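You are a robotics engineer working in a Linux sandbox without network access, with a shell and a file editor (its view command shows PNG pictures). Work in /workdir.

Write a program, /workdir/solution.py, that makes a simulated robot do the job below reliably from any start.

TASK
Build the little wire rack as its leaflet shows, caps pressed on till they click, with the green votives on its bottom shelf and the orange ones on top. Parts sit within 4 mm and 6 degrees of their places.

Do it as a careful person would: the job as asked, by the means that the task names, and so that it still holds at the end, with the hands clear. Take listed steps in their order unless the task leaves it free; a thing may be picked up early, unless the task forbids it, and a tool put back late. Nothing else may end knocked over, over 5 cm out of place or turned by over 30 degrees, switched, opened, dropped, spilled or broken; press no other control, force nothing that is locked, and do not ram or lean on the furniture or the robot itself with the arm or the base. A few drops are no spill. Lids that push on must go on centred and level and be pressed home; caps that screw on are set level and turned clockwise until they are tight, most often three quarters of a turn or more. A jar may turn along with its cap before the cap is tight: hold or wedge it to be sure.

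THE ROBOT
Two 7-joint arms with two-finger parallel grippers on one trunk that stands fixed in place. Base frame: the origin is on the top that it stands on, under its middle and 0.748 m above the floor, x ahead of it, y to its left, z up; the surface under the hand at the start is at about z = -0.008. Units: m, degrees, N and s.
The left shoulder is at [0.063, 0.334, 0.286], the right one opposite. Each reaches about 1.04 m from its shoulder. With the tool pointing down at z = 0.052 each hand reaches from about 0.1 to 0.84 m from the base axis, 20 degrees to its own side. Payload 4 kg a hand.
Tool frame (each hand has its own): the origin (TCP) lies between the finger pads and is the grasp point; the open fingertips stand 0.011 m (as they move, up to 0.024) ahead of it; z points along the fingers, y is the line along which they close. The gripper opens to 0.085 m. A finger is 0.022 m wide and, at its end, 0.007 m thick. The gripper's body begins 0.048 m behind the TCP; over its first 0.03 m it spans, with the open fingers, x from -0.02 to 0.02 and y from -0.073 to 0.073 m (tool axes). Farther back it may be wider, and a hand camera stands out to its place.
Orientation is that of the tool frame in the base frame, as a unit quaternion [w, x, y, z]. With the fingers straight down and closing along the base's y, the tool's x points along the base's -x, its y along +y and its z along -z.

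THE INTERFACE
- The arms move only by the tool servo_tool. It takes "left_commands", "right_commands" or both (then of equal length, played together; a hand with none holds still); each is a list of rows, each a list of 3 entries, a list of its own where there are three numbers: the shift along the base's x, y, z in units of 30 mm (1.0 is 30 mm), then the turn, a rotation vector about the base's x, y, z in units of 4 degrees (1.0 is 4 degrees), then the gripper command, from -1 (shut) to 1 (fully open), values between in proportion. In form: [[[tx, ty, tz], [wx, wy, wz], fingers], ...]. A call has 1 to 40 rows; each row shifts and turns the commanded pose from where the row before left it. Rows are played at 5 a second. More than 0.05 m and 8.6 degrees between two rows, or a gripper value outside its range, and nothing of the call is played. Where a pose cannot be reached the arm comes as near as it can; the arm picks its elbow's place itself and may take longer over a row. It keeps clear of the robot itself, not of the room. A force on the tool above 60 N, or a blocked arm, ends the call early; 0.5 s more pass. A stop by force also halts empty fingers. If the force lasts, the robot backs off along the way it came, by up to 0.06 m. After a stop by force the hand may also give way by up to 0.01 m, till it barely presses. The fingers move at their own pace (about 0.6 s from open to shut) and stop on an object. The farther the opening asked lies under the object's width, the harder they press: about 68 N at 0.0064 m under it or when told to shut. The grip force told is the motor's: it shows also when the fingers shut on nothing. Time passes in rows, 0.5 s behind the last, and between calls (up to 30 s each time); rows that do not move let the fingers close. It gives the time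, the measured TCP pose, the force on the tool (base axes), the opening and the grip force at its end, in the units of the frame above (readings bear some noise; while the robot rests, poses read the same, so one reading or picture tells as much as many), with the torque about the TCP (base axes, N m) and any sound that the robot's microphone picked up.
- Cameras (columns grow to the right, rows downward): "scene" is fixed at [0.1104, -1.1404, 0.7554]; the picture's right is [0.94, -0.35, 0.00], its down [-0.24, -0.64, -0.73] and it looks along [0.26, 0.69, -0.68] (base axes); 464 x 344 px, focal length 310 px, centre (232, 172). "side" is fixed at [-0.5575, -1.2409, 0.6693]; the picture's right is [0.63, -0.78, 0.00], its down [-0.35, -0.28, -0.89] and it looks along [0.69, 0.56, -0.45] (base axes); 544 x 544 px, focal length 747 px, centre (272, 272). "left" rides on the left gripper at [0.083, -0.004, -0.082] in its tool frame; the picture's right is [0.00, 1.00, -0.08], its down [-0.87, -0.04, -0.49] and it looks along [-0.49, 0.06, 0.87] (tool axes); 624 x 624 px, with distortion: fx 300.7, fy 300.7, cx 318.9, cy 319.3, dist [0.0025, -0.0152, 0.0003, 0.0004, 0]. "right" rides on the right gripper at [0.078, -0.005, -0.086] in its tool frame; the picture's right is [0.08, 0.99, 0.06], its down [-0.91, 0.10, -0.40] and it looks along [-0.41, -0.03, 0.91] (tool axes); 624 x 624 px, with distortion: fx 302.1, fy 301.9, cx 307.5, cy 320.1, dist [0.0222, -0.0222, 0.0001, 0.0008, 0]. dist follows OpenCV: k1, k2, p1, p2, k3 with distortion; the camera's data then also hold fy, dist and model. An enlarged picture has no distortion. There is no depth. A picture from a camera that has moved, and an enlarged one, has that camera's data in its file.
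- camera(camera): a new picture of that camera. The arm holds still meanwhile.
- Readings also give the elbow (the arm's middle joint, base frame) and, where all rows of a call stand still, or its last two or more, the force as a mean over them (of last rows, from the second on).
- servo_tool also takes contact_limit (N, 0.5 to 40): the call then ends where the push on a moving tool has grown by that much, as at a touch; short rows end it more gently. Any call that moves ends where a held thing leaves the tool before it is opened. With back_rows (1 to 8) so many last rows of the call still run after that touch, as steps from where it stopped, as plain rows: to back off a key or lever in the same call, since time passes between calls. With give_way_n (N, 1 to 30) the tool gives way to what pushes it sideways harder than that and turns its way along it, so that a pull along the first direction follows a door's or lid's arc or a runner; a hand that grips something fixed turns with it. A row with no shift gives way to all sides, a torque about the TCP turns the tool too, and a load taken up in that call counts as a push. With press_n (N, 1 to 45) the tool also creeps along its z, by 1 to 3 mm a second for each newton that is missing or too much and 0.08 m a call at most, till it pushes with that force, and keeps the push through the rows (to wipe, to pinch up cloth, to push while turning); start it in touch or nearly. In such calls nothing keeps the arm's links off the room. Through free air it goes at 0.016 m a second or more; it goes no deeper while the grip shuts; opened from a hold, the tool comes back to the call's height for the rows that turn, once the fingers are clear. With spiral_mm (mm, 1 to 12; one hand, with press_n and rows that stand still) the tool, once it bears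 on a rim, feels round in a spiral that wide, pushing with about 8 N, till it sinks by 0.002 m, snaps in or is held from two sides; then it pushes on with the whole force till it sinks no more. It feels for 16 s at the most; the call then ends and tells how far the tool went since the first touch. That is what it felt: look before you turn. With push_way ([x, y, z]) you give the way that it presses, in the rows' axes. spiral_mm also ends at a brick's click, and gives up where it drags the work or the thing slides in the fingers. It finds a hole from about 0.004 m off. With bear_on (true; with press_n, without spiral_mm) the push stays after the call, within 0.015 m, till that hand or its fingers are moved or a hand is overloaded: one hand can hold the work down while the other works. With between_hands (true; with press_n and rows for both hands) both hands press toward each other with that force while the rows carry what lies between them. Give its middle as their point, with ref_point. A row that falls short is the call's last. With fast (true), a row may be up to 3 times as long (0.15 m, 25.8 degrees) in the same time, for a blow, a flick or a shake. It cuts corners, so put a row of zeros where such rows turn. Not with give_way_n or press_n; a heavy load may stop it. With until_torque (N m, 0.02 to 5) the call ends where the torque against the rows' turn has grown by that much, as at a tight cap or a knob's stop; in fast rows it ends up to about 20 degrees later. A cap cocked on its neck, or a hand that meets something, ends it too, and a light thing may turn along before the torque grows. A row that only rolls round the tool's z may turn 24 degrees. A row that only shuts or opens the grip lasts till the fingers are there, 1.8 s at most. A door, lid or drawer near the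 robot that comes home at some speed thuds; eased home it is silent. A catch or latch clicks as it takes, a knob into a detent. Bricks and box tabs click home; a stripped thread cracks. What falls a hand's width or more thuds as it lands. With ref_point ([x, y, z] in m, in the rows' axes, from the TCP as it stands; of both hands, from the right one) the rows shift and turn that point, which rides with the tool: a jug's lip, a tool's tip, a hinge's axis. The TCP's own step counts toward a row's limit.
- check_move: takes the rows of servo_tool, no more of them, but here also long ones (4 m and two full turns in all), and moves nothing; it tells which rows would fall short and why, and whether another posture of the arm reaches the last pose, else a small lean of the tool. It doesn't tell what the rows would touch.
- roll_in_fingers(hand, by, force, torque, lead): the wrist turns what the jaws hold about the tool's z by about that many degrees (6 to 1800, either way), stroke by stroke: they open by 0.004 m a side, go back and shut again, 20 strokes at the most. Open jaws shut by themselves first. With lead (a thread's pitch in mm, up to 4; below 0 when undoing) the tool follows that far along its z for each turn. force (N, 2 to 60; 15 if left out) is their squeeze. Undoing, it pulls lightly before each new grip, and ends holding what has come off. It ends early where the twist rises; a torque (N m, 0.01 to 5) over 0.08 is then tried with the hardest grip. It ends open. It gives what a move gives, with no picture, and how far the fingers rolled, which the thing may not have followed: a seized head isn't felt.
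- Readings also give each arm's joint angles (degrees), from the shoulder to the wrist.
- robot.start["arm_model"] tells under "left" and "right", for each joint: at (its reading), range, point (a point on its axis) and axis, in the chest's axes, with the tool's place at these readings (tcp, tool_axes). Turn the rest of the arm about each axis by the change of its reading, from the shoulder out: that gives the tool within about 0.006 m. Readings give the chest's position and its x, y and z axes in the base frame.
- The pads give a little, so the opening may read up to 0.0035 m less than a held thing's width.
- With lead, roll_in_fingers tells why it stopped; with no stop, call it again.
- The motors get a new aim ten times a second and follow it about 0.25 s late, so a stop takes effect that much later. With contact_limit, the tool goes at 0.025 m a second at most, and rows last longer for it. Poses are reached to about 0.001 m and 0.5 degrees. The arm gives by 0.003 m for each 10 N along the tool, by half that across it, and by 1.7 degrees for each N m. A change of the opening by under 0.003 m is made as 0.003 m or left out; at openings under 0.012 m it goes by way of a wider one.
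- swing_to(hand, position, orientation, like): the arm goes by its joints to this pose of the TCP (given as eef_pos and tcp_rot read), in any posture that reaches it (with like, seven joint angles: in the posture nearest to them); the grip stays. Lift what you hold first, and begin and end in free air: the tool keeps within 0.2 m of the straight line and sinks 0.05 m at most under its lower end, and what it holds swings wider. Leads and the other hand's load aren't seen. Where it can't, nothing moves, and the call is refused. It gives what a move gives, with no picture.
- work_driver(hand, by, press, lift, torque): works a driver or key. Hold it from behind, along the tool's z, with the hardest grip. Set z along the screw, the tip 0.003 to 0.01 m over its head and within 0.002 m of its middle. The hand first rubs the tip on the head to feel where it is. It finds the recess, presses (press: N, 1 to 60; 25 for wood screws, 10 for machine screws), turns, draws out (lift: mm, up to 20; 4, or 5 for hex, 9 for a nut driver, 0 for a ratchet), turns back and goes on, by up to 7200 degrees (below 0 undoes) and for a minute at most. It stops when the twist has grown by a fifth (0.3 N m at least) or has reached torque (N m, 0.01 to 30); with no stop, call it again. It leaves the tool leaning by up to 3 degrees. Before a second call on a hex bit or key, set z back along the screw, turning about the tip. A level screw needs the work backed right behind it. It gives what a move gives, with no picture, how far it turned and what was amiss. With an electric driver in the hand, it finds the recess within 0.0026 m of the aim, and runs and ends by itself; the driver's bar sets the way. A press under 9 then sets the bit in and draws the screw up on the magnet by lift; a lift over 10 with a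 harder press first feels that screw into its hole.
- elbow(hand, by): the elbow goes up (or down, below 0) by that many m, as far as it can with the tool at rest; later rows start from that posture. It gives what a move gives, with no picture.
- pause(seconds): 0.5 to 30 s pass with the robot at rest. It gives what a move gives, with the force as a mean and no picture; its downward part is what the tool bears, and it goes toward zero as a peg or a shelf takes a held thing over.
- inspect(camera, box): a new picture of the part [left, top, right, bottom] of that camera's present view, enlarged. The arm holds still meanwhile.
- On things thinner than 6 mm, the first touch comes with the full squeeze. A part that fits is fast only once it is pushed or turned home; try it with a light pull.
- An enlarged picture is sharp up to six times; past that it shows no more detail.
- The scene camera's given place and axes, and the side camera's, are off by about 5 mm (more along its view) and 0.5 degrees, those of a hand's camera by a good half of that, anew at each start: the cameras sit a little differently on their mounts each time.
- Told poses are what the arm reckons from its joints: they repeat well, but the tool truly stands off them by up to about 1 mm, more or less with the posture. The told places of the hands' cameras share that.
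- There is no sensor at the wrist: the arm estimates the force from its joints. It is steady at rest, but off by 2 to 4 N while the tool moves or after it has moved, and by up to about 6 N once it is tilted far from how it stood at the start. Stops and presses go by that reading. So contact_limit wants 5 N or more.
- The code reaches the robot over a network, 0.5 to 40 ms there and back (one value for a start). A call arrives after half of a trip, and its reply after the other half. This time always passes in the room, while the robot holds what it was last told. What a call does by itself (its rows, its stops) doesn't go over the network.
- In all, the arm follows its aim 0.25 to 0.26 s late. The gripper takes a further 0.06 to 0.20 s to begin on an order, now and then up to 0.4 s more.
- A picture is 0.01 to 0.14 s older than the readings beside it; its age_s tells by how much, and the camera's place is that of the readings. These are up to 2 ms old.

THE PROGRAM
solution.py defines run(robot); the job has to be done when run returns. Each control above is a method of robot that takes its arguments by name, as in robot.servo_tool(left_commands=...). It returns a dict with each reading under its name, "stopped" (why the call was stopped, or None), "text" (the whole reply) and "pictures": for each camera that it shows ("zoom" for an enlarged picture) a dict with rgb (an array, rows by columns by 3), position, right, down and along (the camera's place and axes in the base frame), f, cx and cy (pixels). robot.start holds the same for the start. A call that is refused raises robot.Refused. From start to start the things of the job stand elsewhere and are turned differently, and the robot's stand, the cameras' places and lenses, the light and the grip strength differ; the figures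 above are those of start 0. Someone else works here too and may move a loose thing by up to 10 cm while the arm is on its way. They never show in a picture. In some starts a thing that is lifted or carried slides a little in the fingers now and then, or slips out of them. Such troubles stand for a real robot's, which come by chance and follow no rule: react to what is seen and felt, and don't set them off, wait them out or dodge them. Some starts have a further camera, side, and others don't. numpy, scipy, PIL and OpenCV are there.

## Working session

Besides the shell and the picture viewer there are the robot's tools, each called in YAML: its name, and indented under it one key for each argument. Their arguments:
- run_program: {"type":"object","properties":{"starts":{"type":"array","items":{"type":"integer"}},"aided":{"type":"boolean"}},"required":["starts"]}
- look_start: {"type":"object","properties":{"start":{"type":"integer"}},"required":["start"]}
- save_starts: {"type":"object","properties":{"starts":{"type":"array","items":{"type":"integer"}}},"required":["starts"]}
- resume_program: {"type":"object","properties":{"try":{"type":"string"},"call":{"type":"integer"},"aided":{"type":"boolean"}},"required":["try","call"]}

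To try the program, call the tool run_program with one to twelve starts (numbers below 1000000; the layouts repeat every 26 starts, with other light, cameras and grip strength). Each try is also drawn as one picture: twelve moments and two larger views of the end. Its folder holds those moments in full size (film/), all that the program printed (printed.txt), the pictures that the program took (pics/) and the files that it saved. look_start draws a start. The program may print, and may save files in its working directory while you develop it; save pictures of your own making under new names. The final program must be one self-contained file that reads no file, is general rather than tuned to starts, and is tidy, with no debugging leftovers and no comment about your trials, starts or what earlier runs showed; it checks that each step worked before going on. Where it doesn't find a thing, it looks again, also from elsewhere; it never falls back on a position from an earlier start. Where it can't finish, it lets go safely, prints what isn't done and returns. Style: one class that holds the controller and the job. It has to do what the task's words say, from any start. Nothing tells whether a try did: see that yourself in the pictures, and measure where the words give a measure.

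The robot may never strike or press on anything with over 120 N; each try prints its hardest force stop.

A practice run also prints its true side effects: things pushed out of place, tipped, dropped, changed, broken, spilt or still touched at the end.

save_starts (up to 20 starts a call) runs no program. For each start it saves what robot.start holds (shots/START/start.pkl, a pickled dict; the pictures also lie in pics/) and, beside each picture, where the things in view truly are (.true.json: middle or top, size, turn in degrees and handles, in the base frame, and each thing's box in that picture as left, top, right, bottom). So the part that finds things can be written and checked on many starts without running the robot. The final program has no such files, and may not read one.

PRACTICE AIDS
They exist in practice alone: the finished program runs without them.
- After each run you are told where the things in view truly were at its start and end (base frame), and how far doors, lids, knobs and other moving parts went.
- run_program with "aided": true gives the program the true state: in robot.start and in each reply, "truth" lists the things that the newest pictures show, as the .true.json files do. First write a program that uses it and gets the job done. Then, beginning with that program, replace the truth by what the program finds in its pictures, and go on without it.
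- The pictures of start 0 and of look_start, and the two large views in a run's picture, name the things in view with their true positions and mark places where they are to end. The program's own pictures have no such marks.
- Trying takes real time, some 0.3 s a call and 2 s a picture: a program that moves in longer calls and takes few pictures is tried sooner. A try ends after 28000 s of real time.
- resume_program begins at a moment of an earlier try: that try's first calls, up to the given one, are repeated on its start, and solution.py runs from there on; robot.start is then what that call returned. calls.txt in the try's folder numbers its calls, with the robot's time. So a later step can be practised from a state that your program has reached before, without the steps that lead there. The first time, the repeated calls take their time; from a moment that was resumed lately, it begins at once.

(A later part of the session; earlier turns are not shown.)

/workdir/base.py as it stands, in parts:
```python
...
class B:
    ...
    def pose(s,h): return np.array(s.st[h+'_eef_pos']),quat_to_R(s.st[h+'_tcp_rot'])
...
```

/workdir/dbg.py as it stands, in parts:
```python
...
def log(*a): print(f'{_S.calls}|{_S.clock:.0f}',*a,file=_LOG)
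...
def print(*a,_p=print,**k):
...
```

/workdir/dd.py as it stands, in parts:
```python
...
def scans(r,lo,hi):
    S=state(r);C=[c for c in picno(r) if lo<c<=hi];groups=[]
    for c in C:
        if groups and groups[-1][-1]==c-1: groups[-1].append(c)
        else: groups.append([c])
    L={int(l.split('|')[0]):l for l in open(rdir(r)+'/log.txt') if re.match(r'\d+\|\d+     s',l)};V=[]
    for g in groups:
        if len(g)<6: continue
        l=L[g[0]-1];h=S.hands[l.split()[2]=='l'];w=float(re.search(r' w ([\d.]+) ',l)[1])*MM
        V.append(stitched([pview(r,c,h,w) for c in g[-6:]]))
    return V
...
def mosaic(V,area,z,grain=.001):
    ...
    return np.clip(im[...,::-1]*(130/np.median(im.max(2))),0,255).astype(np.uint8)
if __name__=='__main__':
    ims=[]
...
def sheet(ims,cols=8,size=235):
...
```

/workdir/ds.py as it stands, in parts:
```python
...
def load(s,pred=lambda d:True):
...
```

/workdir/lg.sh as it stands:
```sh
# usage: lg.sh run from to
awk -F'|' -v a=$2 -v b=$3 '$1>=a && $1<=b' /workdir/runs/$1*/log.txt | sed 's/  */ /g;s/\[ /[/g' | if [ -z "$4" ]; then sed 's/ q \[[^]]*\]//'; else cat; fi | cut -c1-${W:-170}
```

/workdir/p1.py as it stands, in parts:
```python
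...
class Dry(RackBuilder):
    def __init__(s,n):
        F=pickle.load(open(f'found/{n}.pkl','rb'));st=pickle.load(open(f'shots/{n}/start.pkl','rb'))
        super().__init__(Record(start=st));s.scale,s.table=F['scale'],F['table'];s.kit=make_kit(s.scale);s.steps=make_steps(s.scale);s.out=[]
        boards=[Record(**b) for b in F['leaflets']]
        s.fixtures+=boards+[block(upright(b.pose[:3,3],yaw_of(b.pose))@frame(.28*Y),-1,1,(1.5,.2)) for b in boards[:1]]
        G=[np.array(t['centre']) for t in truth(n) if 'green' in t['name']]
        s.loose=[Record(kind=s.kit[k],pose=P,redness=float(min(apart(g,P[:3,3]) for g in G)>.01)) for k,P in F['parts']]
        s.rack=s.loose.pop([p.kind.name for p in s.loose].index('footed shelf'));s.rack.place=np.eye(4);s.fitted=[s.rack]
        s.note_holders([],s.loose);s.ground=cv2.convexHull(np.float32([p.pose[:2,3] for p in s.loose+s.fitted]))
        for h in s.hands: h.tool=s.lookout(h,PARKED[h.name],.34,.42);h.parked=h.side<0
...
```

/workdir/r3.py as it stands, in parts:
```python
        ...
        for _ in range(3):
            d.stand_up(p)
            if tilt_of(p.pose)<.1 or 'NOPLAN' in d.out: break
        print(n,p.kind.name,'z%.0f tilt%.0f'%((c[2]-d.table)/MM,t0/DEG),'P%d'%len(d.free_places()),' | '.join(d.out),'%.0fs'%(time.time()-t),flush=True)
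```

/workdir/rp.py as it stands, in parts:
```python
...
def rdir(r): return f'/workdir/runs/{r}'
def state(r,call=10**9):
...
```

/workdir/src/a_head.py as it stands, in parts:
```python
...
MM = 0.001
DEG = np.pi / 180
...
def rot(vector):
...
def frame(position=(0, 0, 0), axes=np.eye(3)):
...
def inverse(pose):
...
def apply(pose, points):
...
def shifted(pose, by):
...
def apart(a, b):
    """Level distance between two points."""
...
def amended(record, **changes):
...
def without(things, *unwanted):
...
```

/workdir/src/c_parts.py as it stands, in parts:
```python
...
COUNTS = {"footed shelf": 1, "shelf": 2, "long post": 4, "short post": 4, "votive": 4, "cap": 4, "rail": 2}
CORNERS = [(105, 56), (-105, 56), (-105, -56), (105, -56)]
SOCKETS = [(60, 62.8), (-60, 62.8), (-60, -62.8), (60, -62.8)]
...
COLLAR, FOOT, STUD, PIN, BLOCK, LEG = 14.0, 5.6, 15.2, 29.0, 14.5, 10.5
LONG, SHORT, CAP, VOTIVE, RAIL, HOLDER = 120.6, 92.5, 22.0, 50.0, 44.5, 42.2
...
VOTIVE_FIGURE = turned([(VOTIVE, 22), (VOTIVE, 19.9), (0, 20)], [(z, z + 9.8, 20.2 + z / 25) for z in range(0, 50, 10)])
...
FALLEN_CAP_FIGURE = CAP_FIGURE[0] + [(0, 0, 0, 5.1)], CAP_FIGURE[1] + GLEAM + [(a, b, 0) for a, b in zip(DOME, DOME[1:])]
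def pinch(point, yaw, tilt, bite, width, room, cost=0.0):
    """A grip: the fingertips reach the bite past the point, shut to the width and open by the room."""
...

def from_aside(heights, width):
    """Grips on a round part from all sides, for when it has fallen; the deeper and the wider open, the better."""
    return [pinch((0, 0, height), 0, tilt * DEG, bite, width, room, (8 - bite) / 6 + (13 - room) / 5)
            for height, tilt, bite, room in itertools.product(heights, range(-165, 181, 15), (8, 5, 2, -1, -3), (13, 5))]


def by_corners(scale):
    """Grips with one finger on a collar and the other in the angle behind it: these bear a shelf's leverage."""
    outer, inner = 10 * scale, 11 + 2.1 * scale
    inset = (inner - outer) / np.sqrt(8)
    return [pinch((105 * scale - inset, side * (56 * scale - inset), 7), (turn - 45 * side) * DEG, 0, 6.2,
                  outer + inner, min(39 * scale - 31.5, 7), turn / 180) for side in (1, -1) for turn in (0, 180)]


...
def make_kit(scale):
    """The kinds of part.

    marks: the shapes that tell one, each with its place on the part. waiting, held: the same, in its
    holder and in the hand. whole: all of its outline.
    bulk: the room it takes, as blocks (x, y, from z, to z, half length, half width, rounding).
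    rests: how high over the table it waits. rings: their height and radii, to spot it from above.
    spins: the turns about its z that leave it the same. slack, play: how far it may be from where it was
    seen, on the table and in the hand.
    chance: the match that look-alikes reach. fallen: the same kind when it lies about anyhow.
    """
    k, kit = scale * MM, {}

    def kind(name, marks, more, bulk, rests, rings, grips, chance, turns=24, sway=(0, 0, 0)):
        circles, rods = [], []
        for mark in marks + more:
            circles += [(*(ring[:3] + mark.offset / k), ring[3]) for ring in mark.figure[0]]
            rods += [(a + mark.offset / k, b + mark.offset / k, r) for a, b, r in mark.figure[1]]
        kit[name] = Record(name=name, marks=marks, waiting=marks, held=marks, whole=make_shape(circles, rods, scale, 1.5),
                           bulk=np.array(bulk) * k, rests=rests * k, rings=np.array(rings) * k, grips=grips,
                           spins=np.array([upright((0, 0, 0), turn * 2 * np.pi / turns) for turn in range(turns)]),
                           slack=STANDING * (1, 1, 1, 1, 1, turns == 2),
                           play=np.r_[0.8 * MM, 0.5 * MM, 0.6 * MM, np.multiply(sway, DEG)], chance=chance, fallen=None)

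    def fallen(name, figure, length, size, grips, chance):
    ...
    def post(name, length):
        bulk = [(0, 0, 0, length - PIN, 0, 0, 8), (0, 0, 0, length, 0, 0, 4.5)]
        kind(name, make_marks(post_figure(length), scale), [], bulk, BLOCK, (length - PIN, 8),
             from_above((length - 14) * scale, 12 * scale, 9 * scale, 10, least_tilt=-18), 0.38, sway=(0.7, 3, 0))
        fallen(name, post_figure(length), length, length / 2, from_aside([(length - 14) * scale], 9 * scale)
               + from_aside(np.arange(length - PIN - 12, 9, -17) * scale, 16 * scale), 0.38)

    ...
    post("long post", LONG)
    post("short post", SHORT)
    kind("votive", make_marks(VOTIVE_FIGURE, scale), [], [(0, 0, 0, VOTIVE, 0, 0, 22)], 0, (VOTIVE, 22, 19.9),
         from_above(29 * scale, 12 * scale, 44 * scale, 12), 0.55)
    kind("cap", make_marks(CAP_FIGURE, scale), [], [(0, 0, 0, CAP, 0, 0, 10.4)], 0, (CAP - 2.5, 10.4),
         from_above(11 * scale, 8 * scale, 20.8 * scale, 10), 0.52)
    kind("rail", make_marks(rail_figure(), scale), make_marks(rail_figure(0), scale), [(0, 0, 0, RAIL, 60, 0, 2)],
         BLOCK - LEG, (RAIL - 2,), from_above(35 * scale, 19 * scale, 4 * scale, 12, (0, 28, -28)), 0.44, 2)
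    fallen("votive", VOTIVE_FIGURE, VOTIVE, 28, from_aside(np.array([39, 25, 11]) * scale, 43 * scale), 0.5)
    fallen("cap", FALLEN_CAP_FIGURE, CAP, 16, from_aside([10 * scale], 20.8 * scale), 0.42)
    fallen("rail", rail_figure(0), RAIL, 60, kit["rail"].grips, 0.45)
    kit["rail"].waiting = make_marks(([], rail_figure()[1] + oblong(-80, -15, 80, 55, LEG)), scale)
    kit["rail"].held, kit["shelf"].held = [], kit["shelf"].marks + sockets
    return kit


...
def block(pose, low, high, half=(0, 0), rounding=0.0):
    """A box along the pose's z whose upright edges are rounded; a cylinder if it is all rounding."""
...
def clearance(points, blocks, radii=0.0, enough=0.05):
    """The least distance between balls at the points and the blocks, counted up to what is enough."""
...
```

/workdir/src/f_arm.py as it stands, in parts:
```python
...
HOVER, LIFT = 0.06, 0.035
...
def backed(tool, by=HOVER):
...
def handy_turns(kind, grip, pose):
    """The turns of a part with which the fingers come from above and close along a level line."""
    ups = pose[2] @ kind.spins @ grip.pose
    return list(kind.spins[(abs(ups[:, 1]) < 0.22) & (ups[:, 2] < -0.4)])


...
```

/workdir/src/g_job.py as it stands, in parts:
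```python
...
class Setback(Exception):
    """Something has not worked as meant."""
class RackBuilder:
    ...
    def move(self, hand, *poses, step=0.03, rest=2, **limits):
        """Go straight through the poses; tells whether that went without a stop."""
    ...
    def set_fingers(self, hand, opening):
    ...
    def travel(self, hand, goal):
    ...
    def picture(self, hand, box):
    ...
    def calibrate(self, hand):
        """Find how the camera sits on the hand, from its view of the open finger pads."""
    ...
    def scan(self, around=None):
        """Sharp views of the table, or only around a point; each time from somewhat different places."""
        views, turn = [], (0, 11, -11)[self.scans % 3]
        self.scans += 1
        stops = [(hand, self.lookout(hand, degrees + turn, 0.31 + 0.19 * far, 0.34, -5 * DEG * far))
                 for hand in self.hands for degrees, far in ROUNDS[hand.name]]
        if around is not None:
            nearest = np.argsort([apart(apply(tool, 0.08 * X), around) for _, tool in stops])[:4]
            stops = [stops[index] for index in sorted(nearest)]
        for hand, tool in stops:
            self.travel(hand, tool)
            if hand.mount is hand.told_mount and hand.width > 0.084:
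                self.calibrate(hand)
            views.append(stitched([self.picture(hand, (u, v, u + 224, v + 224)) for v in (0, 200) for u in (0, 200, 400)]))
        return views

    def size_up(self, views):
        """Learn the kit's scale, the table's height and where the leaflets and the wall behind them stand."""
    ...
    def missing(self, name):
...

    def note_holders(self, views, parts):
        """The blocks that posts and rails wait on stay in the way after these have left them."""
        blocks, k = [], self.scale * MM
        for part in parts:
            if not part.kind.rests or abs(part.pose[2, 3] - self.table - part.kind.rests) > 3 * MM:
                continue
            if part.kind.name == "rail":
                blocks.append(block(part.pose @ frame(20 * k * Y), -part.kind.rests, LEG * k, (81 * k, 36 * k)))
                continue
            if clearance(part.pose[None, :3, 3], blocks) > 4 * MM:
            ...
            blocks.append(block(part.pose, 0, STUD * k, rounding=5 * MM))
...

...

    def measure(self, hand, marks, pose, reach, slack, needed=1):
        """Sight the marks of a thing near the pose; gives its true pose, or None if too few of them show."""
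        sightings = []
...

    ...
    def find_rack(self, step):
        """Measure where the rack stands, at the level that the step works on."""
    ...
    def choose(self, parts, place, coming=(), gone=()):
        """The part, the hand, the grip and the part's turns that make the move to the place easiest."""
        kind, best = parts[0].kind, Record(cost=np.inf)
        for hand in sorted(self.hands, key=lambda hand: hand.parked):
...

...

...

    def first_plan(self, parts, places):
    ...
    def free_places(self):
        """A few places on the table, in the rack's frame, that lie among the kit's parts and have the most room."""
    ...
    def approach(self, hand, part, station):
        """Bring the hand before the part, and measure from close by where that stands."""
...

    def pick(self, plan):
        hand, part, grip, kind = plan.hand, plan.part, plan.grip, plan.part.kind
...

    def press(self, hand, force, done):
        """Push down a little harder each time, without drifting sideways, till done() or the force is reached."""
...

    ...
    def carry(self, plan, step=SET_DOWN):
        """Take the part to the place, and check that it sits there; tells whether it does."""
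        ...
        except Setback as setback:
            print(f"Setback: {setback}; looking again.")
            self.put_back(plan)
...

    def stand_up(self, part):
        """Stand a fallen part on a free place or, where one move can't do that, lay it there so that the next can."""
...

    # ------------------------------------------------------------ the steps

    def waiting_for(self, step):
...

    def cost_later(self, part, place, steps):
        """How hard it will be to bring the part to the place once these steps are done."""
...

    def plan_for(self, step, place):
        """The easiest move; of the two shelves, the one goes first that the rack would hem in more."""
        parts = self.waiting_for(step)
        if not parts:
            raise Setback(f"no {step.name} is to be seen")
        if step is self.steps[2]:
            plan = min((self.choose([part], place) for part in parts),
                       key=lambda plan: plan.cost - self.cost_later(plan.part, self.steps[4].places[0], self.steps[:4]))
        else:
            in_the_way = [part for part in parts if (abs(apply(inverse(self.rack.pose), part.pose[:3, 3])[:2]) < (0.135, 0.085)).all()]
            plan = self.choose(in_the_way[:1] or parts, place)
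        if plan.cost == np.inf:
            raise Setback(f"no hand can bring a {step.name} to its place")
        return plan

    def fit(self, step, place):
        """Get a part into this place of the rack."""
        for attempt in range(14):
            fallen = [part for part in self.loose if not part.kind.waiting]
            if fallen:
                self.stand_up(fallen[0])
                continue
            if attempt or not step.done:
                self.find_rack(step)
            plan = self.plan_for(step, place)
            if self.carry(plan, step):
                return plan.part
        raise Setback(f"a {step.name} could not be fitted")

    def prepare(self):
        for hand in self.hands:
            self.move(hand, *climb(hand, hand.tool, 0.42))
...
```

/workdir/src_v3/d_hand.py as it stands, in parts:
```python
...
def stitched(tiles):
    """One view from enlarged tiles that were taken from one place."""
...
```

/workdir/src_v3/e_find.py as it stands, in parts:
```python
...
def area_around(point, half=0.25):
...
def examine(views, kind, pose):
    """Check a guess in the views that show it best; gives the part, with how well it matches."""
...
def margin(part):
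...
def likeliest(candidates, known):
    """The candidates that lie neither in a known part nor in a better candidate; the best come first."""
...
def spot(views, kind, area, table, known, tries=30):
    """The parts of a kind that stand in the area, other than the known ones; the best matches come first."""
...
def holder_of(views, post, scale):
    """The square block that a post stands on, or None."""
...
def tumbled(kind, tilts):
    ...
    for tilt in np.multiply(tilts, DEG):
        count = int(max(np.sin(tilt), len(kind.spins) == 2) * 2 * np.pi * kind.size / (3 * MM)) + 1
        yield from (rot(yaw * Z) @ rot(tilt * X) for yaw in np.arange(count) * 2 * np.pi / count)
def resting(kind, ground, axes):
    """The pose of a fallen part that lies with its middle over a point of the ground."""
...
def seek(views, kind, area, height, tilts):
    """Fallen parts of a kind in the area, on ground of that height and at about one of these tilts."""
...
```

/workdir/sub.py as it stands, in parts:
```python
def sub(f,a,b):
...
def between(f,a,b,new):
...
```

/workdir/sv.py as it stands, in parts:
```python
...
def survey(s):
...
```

```bash
cd /workdir && cat > r4.py <<'E'
# mosaic of the scan that ends at a call, with the state after it:  r4.py run:call ...
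from dd import *
def scan_at(r,c,n=4): return scans(r,c-12*n-6,c)[-n:]
if __name__=='__main__':
  ims=[]
  for a in sys.argv[1:]:
    r,c,*xy=a.split(':');c=int(c);V=scan_at(r,c);S=state(r,c);m=np.array(xy,float)*MM if xy else np.mean([v.pose[:2,3] for v in V],0);A=np.r_[m-.22,m+.22];im=mosaic(V,A,S.table+.012,.0008)[:550,:550].copy()
    for l in open(rdir(r)+'/log.txt'):
        if l.startswith(f'{c}|') and 'CAND' in l:
            for t in eval(l[l.index('['):l.index(']')+1]): cv2.putText(im,'.'+t[0],((np.array(t[1:3])*MM-A[:2])/.0008).astype(int).tolist(),0,.6,(0,255,255),2)
    cv2.putText(im,a,(3,20),0,.6,(255,255,0),2);ims.append(im)
  sheet(ims,min(3,len(ims)),550)
E
python r4.py 022_start80:954:400:-180 022_start74:930:480:-200 022_start73:1429:380:-100; sh lg.sh 022_start80 1084 1092; sh lg.sh 022_start74 930 930
```

```text
1084|1499 servo l [366.5 378.8 340.5] F [-0.8 0.5 2.9] w 55.2 0.0 
1090|1499 !! fly the left arm has no clear way
1090|1499 !! survey the left arm has no clear way
1090|1499 !! find_again the left arm has no clear way
1090|1499 PRINT Stopped: the left arm has no clear way. Not fitted: 1 x orange votive.
1091|1500 servo l [366.5 378.8 340.6] F [-1.0 0.3 2.8] w 55.2 0.2 
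1092|1502 swing l [338.1 525.4 420.1] F [-0.3 -0.4 1.7] w 55.2 0.0 
930|1225 CAND votive 1 near [('36', 511, -180, 18, 'up'), ('-24', 341, -295, 18, 'up'), ('-25', 342, -267, 18, 'up')] cpu 97
930|1225 SURVEY 0.9877 -6.3 [('vo', 87), ('vo', 91)] MB 287 real 2472
930|1225 [('vo', 483, -175), ('vo', 511, -180)]
930|1225 CARRY False
930|1225 STEP votive
```

View /workdir/v/a.png

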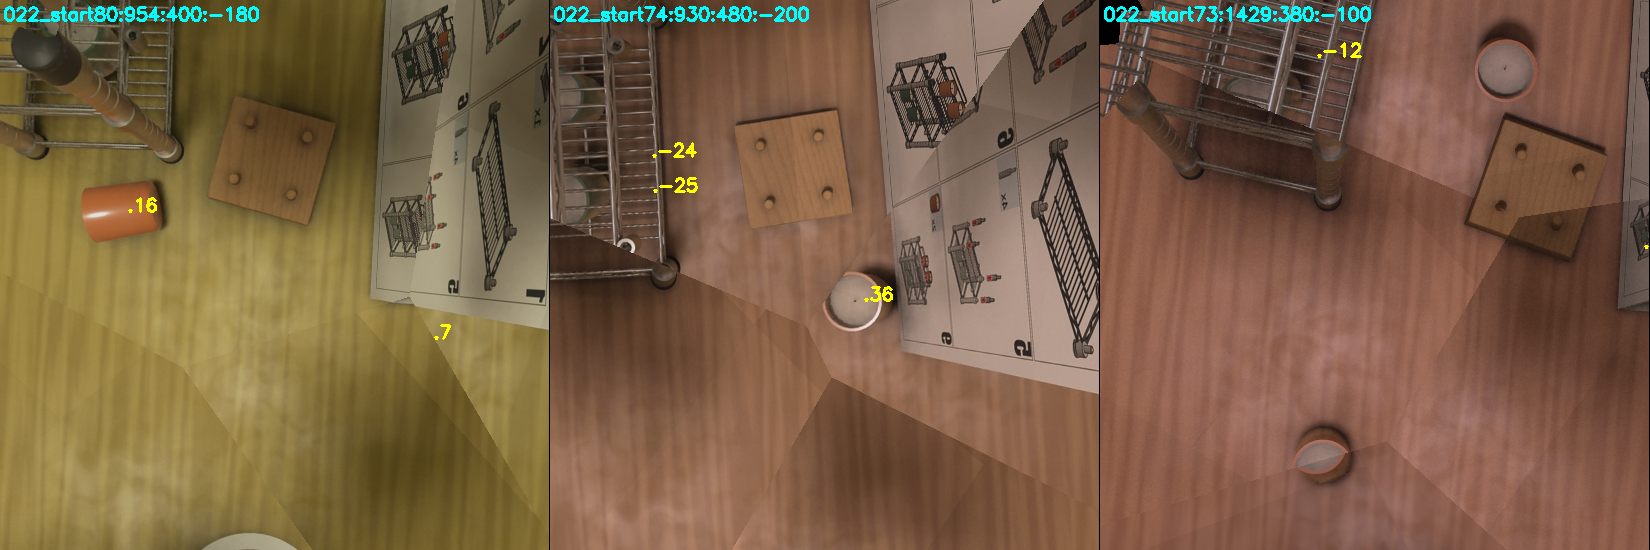

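```bash
cd /workdir && python - <<'E'
import glob,re
n=0
for f in sorted(glob.glob('runs/0[12]*/log.txt')):
    L=open(f).read().split('\n');k=0;last=None
    if any('PLAN' in l for l in L): n+=1
    for i,l in enumerate(L):
        if 'PLAN' in l: k+=1;last=l.split('PLAN')[1][:12]
        if 'left the tool' in l: print(f[5:17],k,last,'|',re.sub(' +',' ',L[i-1])[:42],'|',re.sub(' +',' ',l)[:42],re.findall("heard': '(\w+)",l))
print(n)
E
```

```text
013_start28/ 12  shelf right | 416|519 servo r [263.6 -20.4 14.8] F [ 0.0 | 417|520 servo r [263.2 -20.1 45.3] F [-0.8 []
013_start29/ 6  votive left | 229|284 servo l [ 432.7 -275.8 77.8] F [0. | 230|285 servo l [ 432.8 -275.3 197.8] F [- []
013_start39/ 10  short post  | 330|422 swing l [345.5 -17.7 269.9] F [ 0. | 331|424 swing l [279.2 9.2 286.0] F [ 1.2  ['thud']
015_start42/ 0 None | 43|68 servo r [ 157.7 -691.5 16.6] F [ 0.1 | 44|70 servo r [ 157.6 -692.2 56.4] F [-1.2 []
018_start26/ 18  cap right [ | 897|1287 swing r [ 345.7 -698.3 305.5] F [ | 898|1289 servo r [ 346.0 -698.6 140.5] F [ ['thud']
018_start26/ 19  cap right [ | 1014|1449 swing r [ 284.0 -712.0 305.2] F  | 1015|1452 servo r [ 283.4 -709.9 80.4] F [ []
018_start33/ 7  shelf right | 280|338 servo r [ 338.8 -580.1 24.3] F [0. | 281|340 servo r [ 338.7 -580.4 59.1] F [ 1 []
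020_start57/ 1  long post l | 136|121 servo l [ 498.4 -187.9 126.6] F [- | 137|123 servo l [ 498.5 -187.8 159.5] F [- []
021_start65/ 11  short post  | 373|487 servo l [ 418.6 -208.6 141.5] F [  | 374|489 servo l [ 418.5 -209.0 234.5] F [0 []
022_start73/ 21  cap left [3 | 923|1350 servo l [456.4 -29.5 189.4] F [ 0 | 924|1356 servo l [494.7 19.9 199.2] F [-0. ['thud']
022_start73/ 25  cap left [3 | 1144|1720 servo l [380.5 -82.0 33.8] F [-1 | 1145|1722 servo l [383.5 -83.1 41.0] F [ 0 []
022_start74/ 9  shelf right | 408|512 servo r [ -2.8 -652.6 16.9] F [ 1. | 409|514 servo r [ -2.7 -652.0 52.0] F [ 0. []
49<stdin>:8: SyntaxWarning: invalid escape sequence '\w'
```

```bash
cd /workdir && for n in 73 79; do echo == $n; grep  "DROP\|CAND\|PRINT\|above\|blocked" runs/022_start$n/log.txt | sed 's/  */ /g;s/, /,/g;s/; looking again.//;s/CAND cap 1//;s/PRINT Setback://' | tr -d "'" | awk -F'|' -v n=$n '(n==73 && $1>1430 && $1<2400)||(n==79 && $1<1500)' | cut -c1-75; done; grep -h -B3 "stopped" runs/022_start79/log.txt | grep -B3 "stopped" | grep -B3 -v "touch\|^--\|\] *$\|^[0-9|]* *[A-Z]" | cut -c1-200 | tail -5; grep -h "M put" runs/02[012]*/log.txt | grep -c NONE;  grep -A1 "M put.*NONE" runs/02[012]*/log.txt | grep -v "M put\|^--" | wc -l; for n in 75 76 77 78 81 83 84; do grep  "DROP\|CAND\|ASIDE" runs/022_start$n/log.txt | sed 's/  */ /g;s/, /,/g' | tr -d "'" | cut -c1-95 | head -12; done
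```

```text
== 73
1544|2212  all [(-1,292,242,49,96),(-6,196,626,11,90),(-8,-56,-362,11,90)] 
1590|2283  near [(-7,274,-235,224,119),(-8,332,-247,36,76),(-8,354,-317,47,
1707|2385  all [(-5,200,614,12,180),(-5,40,276,17,89),(-6,112,372,11,90)] c
1716|2439  the fingers met something on their way to a cap
1758|2475  near [(7,356,454,12,165),(1,226,623,52,47),(1,205,658,16,45)] cp
1764|2521  the fingers met something on their way to a cap
1802|2548  near [(0,260,503,16,29),(0,204,657,16,29),(0,216,639,37,41)] cpu
1919|2651  all [(-6,111,372,11,90),(-6,199,659,11,90),(-7,197,-371,12,180)]
1955|2699  near [(6,356,454,12,165),(2,204,659,16,45),(0,224,622,52,46)] cp
1961|2746  the fingers met something on their way to a cap
1999|2775  near [(1,258,504,12,154),(0,216,639,38,41),(0,204,656,16,29)] cp
2116|2877  all [(-6,186,-374,11,90),(-7,199,660,11,90),(-7,111,372,11,90)] 
2152|2923  near [(7,355,455,12,165),(1,205,658,16,45),(1,218,634,41,47)] cp
2159|2969  the fingers missed a cap
2197|2992  near [(2,357,452,14,169),(0,255,497,13,29),(0,204,657,16,29)] cp
2314|3095  all [(3,388,355,11,90),(-3,434,354,12,94),(-7,199,659,11,90)] cp
2324|3153  the fingers missed a cap
2366|3190  near [(9,355,455,12,165),(2,287,245,46,97),(2,204,659,16,45)] cp
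2372|3237  the fingers met something on their way to a cap
== 79
467|650 DROP cap [ 313.8 -418.2 257.7] 0.92
468|652  injected
506|673  near [(26,309,-417,5,up),(-24,200,-377,5,up),(-37,166,-437,5,up)] 
595|808  a cap is not where it should be
631|828  near [(32,448,-647,5,up),(-29,660,-783,5,up),(-32,572,-468,5,up)] 
673|901 DROP cap [ 436.8 -622.1 190.8] 0.92
674|904  injected
712|926  near [(-7,372,-339,247,69),(-10,354,-369,213,29),(-10,740,-417,9,2
824|1020  all [(3,394,333,4,90),(2,276,584,20,177),(-5,223,251,4,90)] cpu 2
834|1081  the fingers missed a cap
876|1125  near [(12,435,455,5,165),(10,396,533,9,59),(8,246,223,7,75)] cpu 
912|1172  near [(4,337,508,5,165),(2,396,532,11,65),(0,268,596,7,14)] cpu 3
1029|1272  all [(5,400,362,4,90),(-1,276,585,20,up),(-4,494,343,4,90)] cpu 
1038|1325  the fingers met something on their way to a cap
1080|1358  near [(7,240,210,7,75),(5,433,465,7,14),(3,247,214,20,76)] cpu 4
1090|1409  the fingers met something on their way to a cap
1132|1442  near [(-3,291,-264,212,59),(-4,111,295,8,39),(-5,419,384,36,102)
1249|1542  all [(-1,275,585,20,up),(-3,456,375,30,90),(-6,457,377,4,90)] cp
1285|1588  near [(7,245,221,7,75),(6,433,465,5,165),(4,351,157,13,97)] cpu 
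1295|1640  the fingers met something on their way to a cap
1337|1672  near [(0,333,516,5,165),(-2,418,384,35,102),(-3,291,-262,213,45)
1454|1772  all [(5,430,401,4,90),(0,275,585,20,up),(-6,458,376,4,90)] cpu 8
1460|1815  the fingers missed a cap
1498|1837  near [(6,239,217,6,71),(1,431,464,7,14),(0,252,215,35,24)] cpu 8
2304|2814     servo l [263.7 274.5  65.1] F [-1.8 -0.7  1.4] w 34.0 0.0 q [-11  50  -1 112 -18  68 -14] * {'stopped': 'touch', 'stops so far': '1, the hardest at 77 N'}
--
2349|2886     swing r [210.4 164.3 407.9] F [-0.5  0.8 -0.4] w 37.3 0.0 q [-104  -40 -176   32    5  118   80] * {'stops so far': '1, the hardest at 77 N'}
2350|2890     servo r [226.5 234.8  96.4] F [-1.1 -1.7 -1.6] w 37.3 0.0 q [ -93  -59 -148   56  -19   79   88] * {'stops so far': '1, the hardest at 77 N'}
2351|2892     servo r [227.3 230.3  76.9] F [-0.1 -1.1  0.5] w 34.0 0.0 q [ -92  -60 -148   58  -20   76   88] * {'stops so far': '1, the hardest at 77 N'}
8
8
238|293 DROP votive [486.0 -94.0 52.6] 0.21
281|326 CAND votive 1 near [(30,486,-95,23,up),(-23,405,-291,23,up),(-31,483,139,23,up)] cpu 34
420|532 DROP short post [ 462.6 -414.2 177.6] 0.66
459|556 CAND short post 1 near [(22,457,-410,45,up),(-10,302,-488,170,up),(-15,507,-564,45,up)]
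650|824 CAND cap 1 near [(31,410,-780,9,up),(-26,666,-571,9,up),(-32,652,-552,9,up)] cpu 72
264|294 CAND votive 1 near [(29,481,60,19,up),(-21,558,-93,19,up),(-25,548,-192,19,up)] cpu 35
308|379 DROP votive [490.5 219.3 164.9] 0.81
347|403 CAND votive 1 near [(32,490,221,19,up),(-22,559,50,18,up),(-26,736,18,19,up)] cpu 40
646|864 DROP cap [212.3 -67.0 254.9] 0.68
695|908 CAND cap 1 near [(13,222,-73,5,90),(9,113,-281,16,56),(1,279,73,203,75)] cpu 140
695|908 PLAN cap right [230.0 -80.6 4.9] cost 4.9 tilt 30 30 part 90 90 ASIDE
756|1012 CAND cap 1 near [(20,309,-111,5,88),(-1,111,-293,10,60),(-8,279,-44,228,103)] cpu 239
756|1012 PLAN cap left [ 308.9 -100.2 5.3] cost 6.1 tilt 29 60 part 89 0 ASIDE
820|1132 CAND cap 1 near [(32,350,-212,6,up),(-22,119,-27,5,up),(-26,554,-18,5,up)] cpu 241
260|280 CAND votive 1 near [(32,489,-120,18,up),(-21,606,-303,18,up),(-30,599,-227,18,up)] cpu 
372|442 DROP short post [ 279.9 -588.5 187.6] 0.79
411|464 CAND short post 1 near [(30,359,-591,7,84),(-3,219,-637,40,up),(-13,429,-552,40,up)] cp
411|464 PLAN short post right [ 324.9 -559.5 2.1] cost 6.4 tilt 24 60 part 84 0 ASIDE
464|548 CAND short post 1 near [(26,493,-212,40,up),(0,603,-340,45,92),(-9,499,-437,40,up)] cpu
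852|1179 DROP votive [ 402.5 -131.5 72.7] 0.24
891|1202 CAND votive 1 near [(27,476,-189,13,88),(3,197,-610,234,140),(0,477,-373,26,94)] cpu 1
891|1202 PLAN votive right [ 453.5 -176.6 12.6] cost 1.0 tilt 4 0 part 88 90 ASIDE
943|1285 CAND votive 1 near [(27,415,-632,15,90),(5,428,-354,14,95),(1,602,-460,26,149)] cpu 27
943|1285 PLAN votive right [ 390.2 -631.8 15.1] cost 2.6 tilt 30 60 part 90 0 ASIDE
995|1378 CAND votive 1 near [(39,514,-411,18,up),(-20,614,-457,18,up),(-22,621,-541,18,up)] cpu
122|83 PLAN cap right [ 187.9 -349.7 -8.1] cost 4.2 tilt 27 27 part 0 0 ASIDE
401|524 DROP short post [ 491.6 -500.4 133.9] 0.42
440|546 CAND short post 1 near [(18,492,-501,55,up),(-15,616,-527,55,up),(-16,397,-488,55,up)] 
562|717 DROP cap [ 350.6 -713.9 149.2] 0.52
601|742 CAND cap 1 near [(19,347,-724,3,90),(-11,598,-843,5,105),(-12,346,-398,38,74)] cpu 143
601|742 PLAN cap right [ 339.2 -732.2 3.1] cost 6.3 tilt 60 30 part 90 0 ASIDE
653|835 CAND cap 1 near [(29,362,-617,4,180),(0,355,-378,36,33),(-2,360,-445,42,28)] cpu 236
653|835 PLAN cap right [ 362.0 -616.5 15.0] cost 6.1 tilt 60 30 part 180 90 ASIDE
708|941 CAND cap 1 near [(13,303,-696,3,90),(-2,583,-581,6,75),(-2,573,-581,23,74)] cpu 342
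708|941 PLAN cap right [ 291.7 -696.6 3.1] cost 6.3 tilt 30 60 part 90 0 ASIDE
760|1033 CAND cap 1 near [(28,362,-616,3,up),(-27,573,-491,4,up),(-37,575,-510,4,up)] cpu 344
143|134 DROP long post [ 460.8 -378.8 65.6] 0.43
182|159 CAND long post 1 near [(15,442,-345,58,up),(14,460,-379,73,up),(5,393,-371,58,up)] cpu 
182|159 CAND short post 3 near [(21,391,-374,64,up),(10,409,-338,58,up),(0,434,-183,43,up),(-10
294|250 CAND short post 1 all [(0,527,-379,6,95),(-9,338,-149,58,up),(-11,337,-379,64,up)] cpu 
335|308 CAND short post 1 near [(8,460,-378,58,up),(1,576,-377,113,45),(-4,336,-141,58,up)] cpu
452|483 CAND long post 1 near [(16,460,-379,73,up),(11,442,-346,73,up),(-17,629,-213,73,up)] cp
452|483 CAND short post 3 near [(17,442,-346,58,up),(14,393,-371,58,up),(10,410,-337,58,up),(-1
510|598 DROP votive [475.8 -95.2 162.1] 0.91
559|643 CAND votive 1 near [(27,470,-88,20,up),(-24,536,-259,21,up),(-29,555,-167,21,up)] cpu 2
708|873 DROP short post [ 409.7 -337.2 93.2] 0.44
747|898 CAND short post 2 near [(21,392,-371,59,up),(20,408,-337,58,up),(-13,310,-360,58,up),(-
432|568 DROP shelf [ 190.6 -554.5 39.3] 0.32
471|597 CAND shelf 1 near [(34,189,-559,3,up),(2,285,-607,3,up),(0,281,-379,3,up)] cpu 43
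569|702 CAND cap 1 near [(35,407,-371,7,up),(-37,602,-418,7,up),(-37,601,-387,7,up)] cpu 48
586|727 DROP cap [ 403.7 -306.1 208.2] 0.63
625|749 CAND cap 1 near [(31,402,-294,7,up),(-37,598,-386,7,up),(-37,158,-256,7,up)] cpu 53
179|184 DROP long post [ 443.0 -152.8 183.8] 0.73
223|217 CAND long post 2 near [(27,445,-154,57,up),(23,492,-173,72,up),(-10,164,-161,78,up),(-1
223|217 CAND short post 2 near [(30,521,-161,57,up),(23,504,-204,57,up),(-9,613,-223,57,up),(-9
576|741 CAND cap 1 near [(40,589,-455,4,up),(-20,687,-138,4,up),(-31,683,-502,4,up)] cpu 70
679|924 DROP rail [ 307.5 -137.3 259.0] 0.75
722|955 CAND rail 1 near [(25,520,-355,21,166),(19,132,-57,10,30),(18,233,-41,19,32)] cpu 388
763|1011 CAND rail 1 near [(38,791,-376,16,157),(32,523,-378,13,165),(17,308,-137,15,up)] cpu 6
799|1057 CAND rail 1 near [(32,523,-391,13,165),(29,789,-357,21,24),(10,803,-406,14,180)] cpu 8
835|1102 CAND rail 1 near [(27,789,-321,15,160),(20,792,-401,11,150),(13,548,-194,14,180)] cpu 
871|1148 CAND rail 1 near [(33,797,-435,11,157),(28,791,-350,12,157),(28,780,-423,56,20)] cpu 1
907|1195 CAND rail 1 near [(35,795,-408,12,158),(32,778,-353,48,24),(30,526,-398,23,165)] cpu 1
943|1241 CAND rail 1 near [(24,524,-377,13,165),(20,793,-399,10,153),(17,790,-317,12,160)] cpu 
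```

```bash
cd /workdir
python - <<'E'
import glob,re
for f in sorted(glob.glob('runs/02[012]*/log.txt')):
    for l in open(f):
        if 'PLAN' in l: last=l.split('PLAN')[1].strip()
        if 'M put' in l and 'NONE' in l: print(f[5:16],re.sub(r'\[.*\]','',last),l.strip())
E
grep -m1 -B4 "stops so far" runs/022_start79/log.txt | sed 's/  */ /g' | cut -c1-220
cat > s8.py <<'E'
from sv import *
cv2.setNumThreads(1)
for n in map(int,sys.argv[1:]):
    V=survey(n)[0];F=pickle.load(open(f'found/{n}.pkl','rb'));kit=make_kit(F['scale'])
    print(n,*[k[0]+'%d/%d'%tuple(100*examine(V,kit[q],T).match for q in('long post','short post')) for k,T in F['parts'] if 'post' in k])
E
python s8.py 0 1 2 3 5 9 10 16 20 25
```

```text
020_start53 cap right  cost 2.7 tilt 9 9 part 0 0 573|791   M put #103 NONE 22
020_start54 long post right  cost 0.3 tilt 0 0 part 0 0 197|224   M put #15 NONE 69
020_start62 cap right  cost 2.7 tilt 9 9 part 0 0 576|712   M put #110 NONE 32
021_start68 long post right  cost 0.2 tilt 0 0 part 0 0 245|309   M put #25 NONE 83
021_start70 cap right  cost 2.7 tilt 9 9 part 0 0 511|708   M put #98 NONE 35
021_start71 short post right  cost 1.2 tilt 9 9 part 0 0 386|492   M put #70 NONE 32
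022_start74 cap right  cost 2.7 tilt 9 9 part 0 0 655|838   M put #117 NONE 28
022_start81 cap right  cost 2.6 tilt 9 9 part 0 0 937|1182   M put #119 NONE 30
2299|2774 PLAN cap left [229.7 252.3 39.1] cost 17.2 tilt 52 45 part 97 0 ASIDE
2300|2805 servo l [331.3 179.6 340.2] F [-0.7 0.2 -0.4] w 34.0 0.1 q [ 25 0 -4 100 0 80 0] 
2301|2808 swing l [295.0 294.9 200.1] F [-1.5 -0.8 -1.9] w 34.0 0.0 q [-12 35 0 104 -16 91 -20] 
2302|2810 servo l [297.2 296.7 97.5] F [-3.8 -0.7 19.0] w 34.0 0.1 q [-12 44 1 108 -16 73 -16] 
2303|2811 servo l [282.1 286.3 88.3] F [-1.4 0.7 1.7] w 34.0 0.0 q [-10 41 0 115 -17 65 -16] * {'stopped': 'the force on the tool passed its limit a', 'stops so far': '1, the hardest at 77 N'}
0 l68/38 l51/38 l49/39 l49/37 s31/62 s31/57 s32/54 s30/47
1 l64/30 l52/32 l49/31 l45/30 s31/55 s31/51 s27/50 s26/48
2 l50/39 l49/39 l48/37 l47/34 s34/56 s26/51 s31/50 s29/50
3 l59/40 l59/41 l58/35 l57/38 s36/66 s36/63 s32/59 s29/58
5 l56/37 l56/40 l52/32 l50/38 s33/58 s36/58 s39/57 s31/50
9 l56/39 l54/37 l54/35 l48/34 s36/60 s33/54 s33/53 s26/48
10 l72/23 l57/44 l61/37 l50/35 s39/61 s34/60 s33/58 s38/56
16 l56/39 l55/38 l51/37 l51/37 s42/56 s32/51 s33/50 s30/49
20 l53/39 l50/36 l49/33 l47/34 s40/58 s29/55 s31/54 s28/53
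25 l59/37 l55/43 l54/40 l52/38 s43/57 s37/56 s31/54 s28/47
```

```bash
cd /workdir && python - <<'E'
from sub import *
C,F,G,E_='src/c_parts.py','src/f_arm.py','src/g_job.py','src/e_find.py'
between(C,'def from_aside(','def by_corners(','''def from_aside(heights, width):
    """Grips on a round part from all sides, for when it has fallen; the deeper and the wider open, the better."""
    return [pinch((0, 0, height), 0, tilt * DEG, bite, width, room, (8 - bite) ** 2 / 8 + (13 - room) / 5)
            for height, tilt, bite, room in itertools.product(heights, range(-165, 181, 15), (8, 6, 3), (13, 5))]


''')
between(C,'    fallen("votive"','    kit["rail"].waiting','''    fallen("votive", VOTIVE_FIGURE, VOTIVE, 28, from_aside(np.array([39, 25, 11]) * scale, 43 * scale), 0.57)
    fallen("cap", FALLEN_CAP_FIGURE, CAP, 16, from_aside(np.array([10, 14, 6]) * scale, 20.8 * scale), 0.52)
''')
sub(C,"16 * scale), 0.38)","16 * scale), 0.42)")
sub(C,"chance=chance, fallen=None)","chance=chance,\n                           lean=0.22, fallen=None)")
sub(C,"""    chance: the match that look-alikes reach. fallen: the same kind when it lies about anyhow.
""","""    chance: the match that look-alikes reach. lean: how far from level the fingers may close on it.
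    fallen: the same kind when it lies about anyhow.
""")
sub(F,"(abs(ups[:, 1]) < 0.22)","(abs(ups[:, 1]) < kind.lean)")
sub(E_,"int(max(np.sin(tilt), len(kind.spins) == 2) * 2","int(np.sin(tilt) * 2")

between(G,'        for hand, tool in stops:\n','        return views','''        for hand, tool in stops:
            with contextlib.suppress(Setback):
                self.travel(hand, tool)
                if hand.mount is hand.told_mount and hand.width > 0.084:
                    self.calibrate(hand)
                views.append(stitched([self.picture(hand, (u, v, u + 224, v + 224))
                                       for v in (0, 200) for u in (0, 200, 400)]))
''')
between(G,'    def note_holders(','    def measure(','''    def note_holder(self, views, part):
        """The blocks that posts and rails wait on stay in the way after these have left them."""
        k, rests = self.scale * MM, part.kind.rests
        if not rests or abs(part.pose[2, 3] - self.table - rests) > 3 * MM:
            return
        if part.kind.name == "rail":
            self.holders.append(block(part.pose @ frame(20 * k * Y), -rests, LEG * k, (81 * k, 36 * k)))
            return
        if clearance(part.pose[None, :3, 3], self.holders) > 4 * MM:
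            self.holders.append(holder_of(views, part, self.scale) or block(part.pose, -rests, 0, rounding=0.02))
        self.holders.append(block(part.pose, 0, STUD * k, rounding=5 * MM))

    def candidates(self, views, kind, around):
        """What may be the missing parts of a kind: standing as at the start or, once work has begun, anyhow."""
        area, known = area_around(around), self.loose + self.fitted
        found = spot(views, kind, area, self.table, known)
        if not self.rack or sum(margin(part) > 0.15 for part in found) >= self.missing(kind.name):
            return found
        step = next(step for step in self.steps if len(step.done) < len(step.places))
        deck, top = (self.rack.pose @ step.places[0])[2, 3], area_around(self.rack.pose[:3, 3], 0.14)
        for where, level in (area, self.table + BLOCK * self.scale * MM * (not kind.rests)), (top, deck):
            found += spot(views, amended(kind, waiting=kind.marks), where, level - kind.rests, known)
        for where, level in ((area, self.table), (top, deck)) if kind.fallen else ():
            found += seek(views, kind.fallen, where, level, (90, 180) if around is None else range(15, 181, 15))
        return found

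    def credible(self, part, last):
        """Weigh a candidate by where the lost part was last and by earlier tries; tells whether it can be that part."""
        middle = apply(part.pose, part.kind.rings[0] / 2 * Z)
        part.match -= 0.05 * sum(apart(part.pose[:3, 3], point) < 0.008 for point in self.phantoms)
        if last is not None and apart(middle, last[:3, 3]) < 0.04 and part.pose[:3, 2] @ last[:3, 2] > 0.7:
            part.match += 0.08 * (not part.kind.waiting)
        return clearance(middle[None], self.fixtures) > -5 * MM and (part.kind.waiting or margin(part) > 0)

    def survey(self, last=None):
        """Find the parts whose places are unknown: first around a lost part's last pose, then all over the table."""
        near = None if last is None else last[:3, 3]
        for around, needed in (near, 0.04), (None, 0), (near, -0.04), (None, -0.08):
            views = self.scan(around)
            if not self.kit:
                self.size_up(views)
            for names in LOOK_ALIKES if self.kit else ():
                found = [part for name in filter(self.missing, names)
                         for part in self.candidates(views, self.kit[name], around) if self.credible(part, last)]
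                for part in likeliest(found, self.loose + self.fitted):
                    if self.missing(part.kind.name) and margin(part) > needed:
                        self.loose.append(part)
                        self.note_holder(views, part)
            del views
            if not any(map(self.missing, COUNTS)):
                return

    def find_again(self, lost):
        """Seek a part anew, along with those that stood in one holder with it."""
        self.loose = [part for part in without(self.loose, lost)
                      if not (part.kind.rests and lost.kind.rests and apart(part.pose[:3, 3], lost.pose[:3, 3]) < 0.1)]
        self.survey(lost.pose)

''')
sub(C,'CORNERS = [','LOOK_ALIKES = [["footed shelf"], ["shelf"], ["long post", "short post"], ["votive"], ["cap"], ["rail"]]\nCORNERS = [')
sub(G,'kind, best = parts[0].kind, Record(cost=np.inf)','kind, best = parts[0].kind, Record(cost=np.inf, part=parts[0])')
between(G,'    def pick(self','    def press(','''    def grasp(self, hand, kind, grip, tool):
        """Slide the open fingers over the part and shut them. A grip that fails is less likely to be chosen again."""
        hand.grip, hand.opening = grip, grip.opening
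        self.move(hand, backed(tool, 0.04), step=0.008)
        self.move(hand, tool, step=0.004, contact_limit=10)
        if np.linalg.norm((hand.tool - tool)[:3, 3]) < 2.5 * MM:
            self.set_fingers(hand, grip.width - 5 * MM if kind.name == "votive" else 0.0)
            if max(grip.width - 4 * MM, MM) < hand.width < grip.width + 3 * MM:
                return
        for other in kind.grips:
            other.cost += 2 * (other.point == grip.point)
        raise Setback(f"the fingers got no hold on a {kind.name}")

    def pick(self, plan):
        hand, part, station = plan.hand, plan.part, plan.spin @ plan.grip.pose
        self.approach(hand, part, station)
        self.grasp(hand, part.kind, plan.grip, part.pose @ station)
        hand.load, hand.hold = part, inverse(hand.tool) @ part.pose @ plan.spin
        hand.hold[1, 3] = inverse(plan.grip.pose)[1, 3]
        plan.origin = inverse(self.rack.pose) @ part.pose @ plan.spin
        self.move(hand, shifted(hand.tool, LIFT * Z), step=0.006, rest=0)

''')
between(G,'    def stand_up(','    # ------------------------------------------------------------ the steps','''    def beds(self, part, places):
        """Ways to lay a fallen part on the places such that one more move can stand it up."""
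        for place, yaw in itertools.product(places, (90, 270, 0, 180)):
            bed = place @ resting(part.kind, np.zeros(3), rot(yaw * DEG * Z) @ rot(90 * DEG * X))
            if self.choose([amended(part, pose=self.rack.pose @ bed)], place, gone=[part]).cost < np.inf:
                yield bed

    def righting(self, part):
        """The move that stands a fallen part on a free place or, failing that, lays it there more handily."""
        places = self.free_places()
        for lean in 0.22, 0.6:
            part.kind = amended(part.kind, lean=lean)
            if plan := self.first_plan([part], itertools.chain(places, self.beds(part, places[:2]))):
                return plan
        return None

''')
between(G,'    def plan_for(','    def prepare(','''    def plan_for(self, step, place):
        """The easiest move, or None. Of the two shelves, the one goes first that the rack would hem in more."""
        parts = self.waiting_for(step)
        if step is self.steps[2]:
            plans = filter(None, (self.first_plan([part], [place]) for part in parts))
            return min(plans, default=None,
                       key=lambda plan: plan.cost - self.cost_later(plan.part, self.steps[4].places[0], self.steps[:4]))
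        on_rack = [part for part in parts if (abs((inverse(self.rack.pose) @ part.pose)[:2, 3]) < (0.135, 0.085)).all()]
        return self.first_plan(on_rack[:1] or parts, [place]) if parts else None

    def fit(self, step, place):
        """Get a part into this place of the rack. Where no move will do, take a fresh look at all the loose parts."""
        fresh_looks = 2
        for attempt in range(14):
            fallen = next((part for part in self.loose if not part.kind.waiting), None)
            if fallen and (plan := self.righting(fallen)):
                self.carry(plan)
                continue
            if attempt or not step.done:
                self.find_rack(step)
            if plan := self.plan_for(step, place):
                if self.carry(plan, step):
                    return plan.part
            elif fresh_looks:
                fresh_looks, self.loose = fresh_looks - 1, []
                self.survey()
            else:
                raise Setback(f"no {step.name} is to be seen where a hand can take it")
        raise Setback(f"a {step.name} could not be fitted")

''')
sub('p1.py',"s.note_holders([],s.loose);","[s.note_holder([],p) for p in s.loose];")
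sub('r3.py',"            d.stand_up(p)\n","            P=d.righting(p);d.carry(P) if P else d.out.append('NOPLAN');d.out[-1]+=' LEAN'*(p.kind.lean>.3)\n")
E
(timeout 560 python r3.py 1 8 13 18 22 4 > /tmp/a.txt 2>&1 &) ; timeout 560 python r3.py 3 10 16 20 24 6 > /tmp/b.txt 2>&1; sleep 15; cat /tmp/a.txt /tmp/b.txt | grep "cap\|LEAN"
```

```text
1 cap z10 tilt90 P6 r c1.7 g0.0 h14 t15>15 to90 | l c5.7 g0.5 h14 t30>60 to0 4s
8 cap z27 tilt90 P6 l c10.1 g3.1 h13 t45>45 to0 1s
13 cap z11 tilt90 P6 r c1.1 g0.0 h15 t0>0 to90 | r c4.9 g0.0 h15 t30>60 to0 3s
13 cap z11 tilt90 P6 r c1.2 g0.0 h6 t0>0 to90 | l c5.9 g0.0 h15 t30>60 to0 3s
18 cap z10 tilt90 P6 l c5.8 g0.5 h13 t30>60 to0 1s
22 short post z8 tilt90 P6 r c8.8 g3.1 h17 t15>0 to90 LEAN | l c6.7 g3.1 h78 t30>60 to0 7s
22 short post z8 tilt90 P6 r c10.3 g4.7 h78 t15>15 to90 LEAN | l c6.7 g3.1 h78 t30>60 to0 7s
22 cap z11 tilt180 P6 r c7.5 g0.5 h10 t60>30 to90 | r c10.5 g3.1 h14 t30>60 to0 4s
22 cap z11 tilt180 P6 NOPLAN LEAN | NOPLAN LEAN | NOPLAN LEAN 36s
4 short post z8 tilt90 P6 r c7.1 g3.1 h34 t15>0 to90 LEAN | r c5.0 g3.1 h77 t30>60 to0 10s
4 cap z10 tilt90 P6 NOPLAN LEAN | NOPLAN LEAN | NOPLAN LEAN 20s
3 short post z8 tilt90 P6 NOPLAN LEAN | NOPLAN LEAN | NOPLAN LEAN 69s
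3 cap z11 tilt90 P6 r c8.1 g0.5 h15 t30>60 to0 1s
10 cap z11 tilt180 P6 r c6.1 g0.0 h6 t60>30 to90 | l c5.3 g0.0 h14 t30>60 to0 8s
10 cap z11 tilt90 P6 r c9.9 g4.7 h14 t15>0 to90 LEAN | l c6.5 g0.0 h14 t30>60 to0 9s
16 cap z12 tilt84 P6 r c6.4 g0.0 h14 t24>60 to0 1s
20 cap z10 tilt180 P6 NOPLAN LEAN | NOPLAN LEAN | NOPLAN LEAN 11s
20 cap z10 tilt90 P6 r c6.6 g0.5 h13 t30>60 to0 1s
24 cap z10 tilt90 P6 r c6.2 g0.5 h13 t30>60 to0 0s
6 short post z9 tilt90 P6 NOPLAN LEAN | NOPLAN LEAN | NOPLAN LEAN 47s
6 votive z24 tilt90 P6 NOPLAN LEAN | NOPLAN LEAN | NOPLAN LEAN 66s
```

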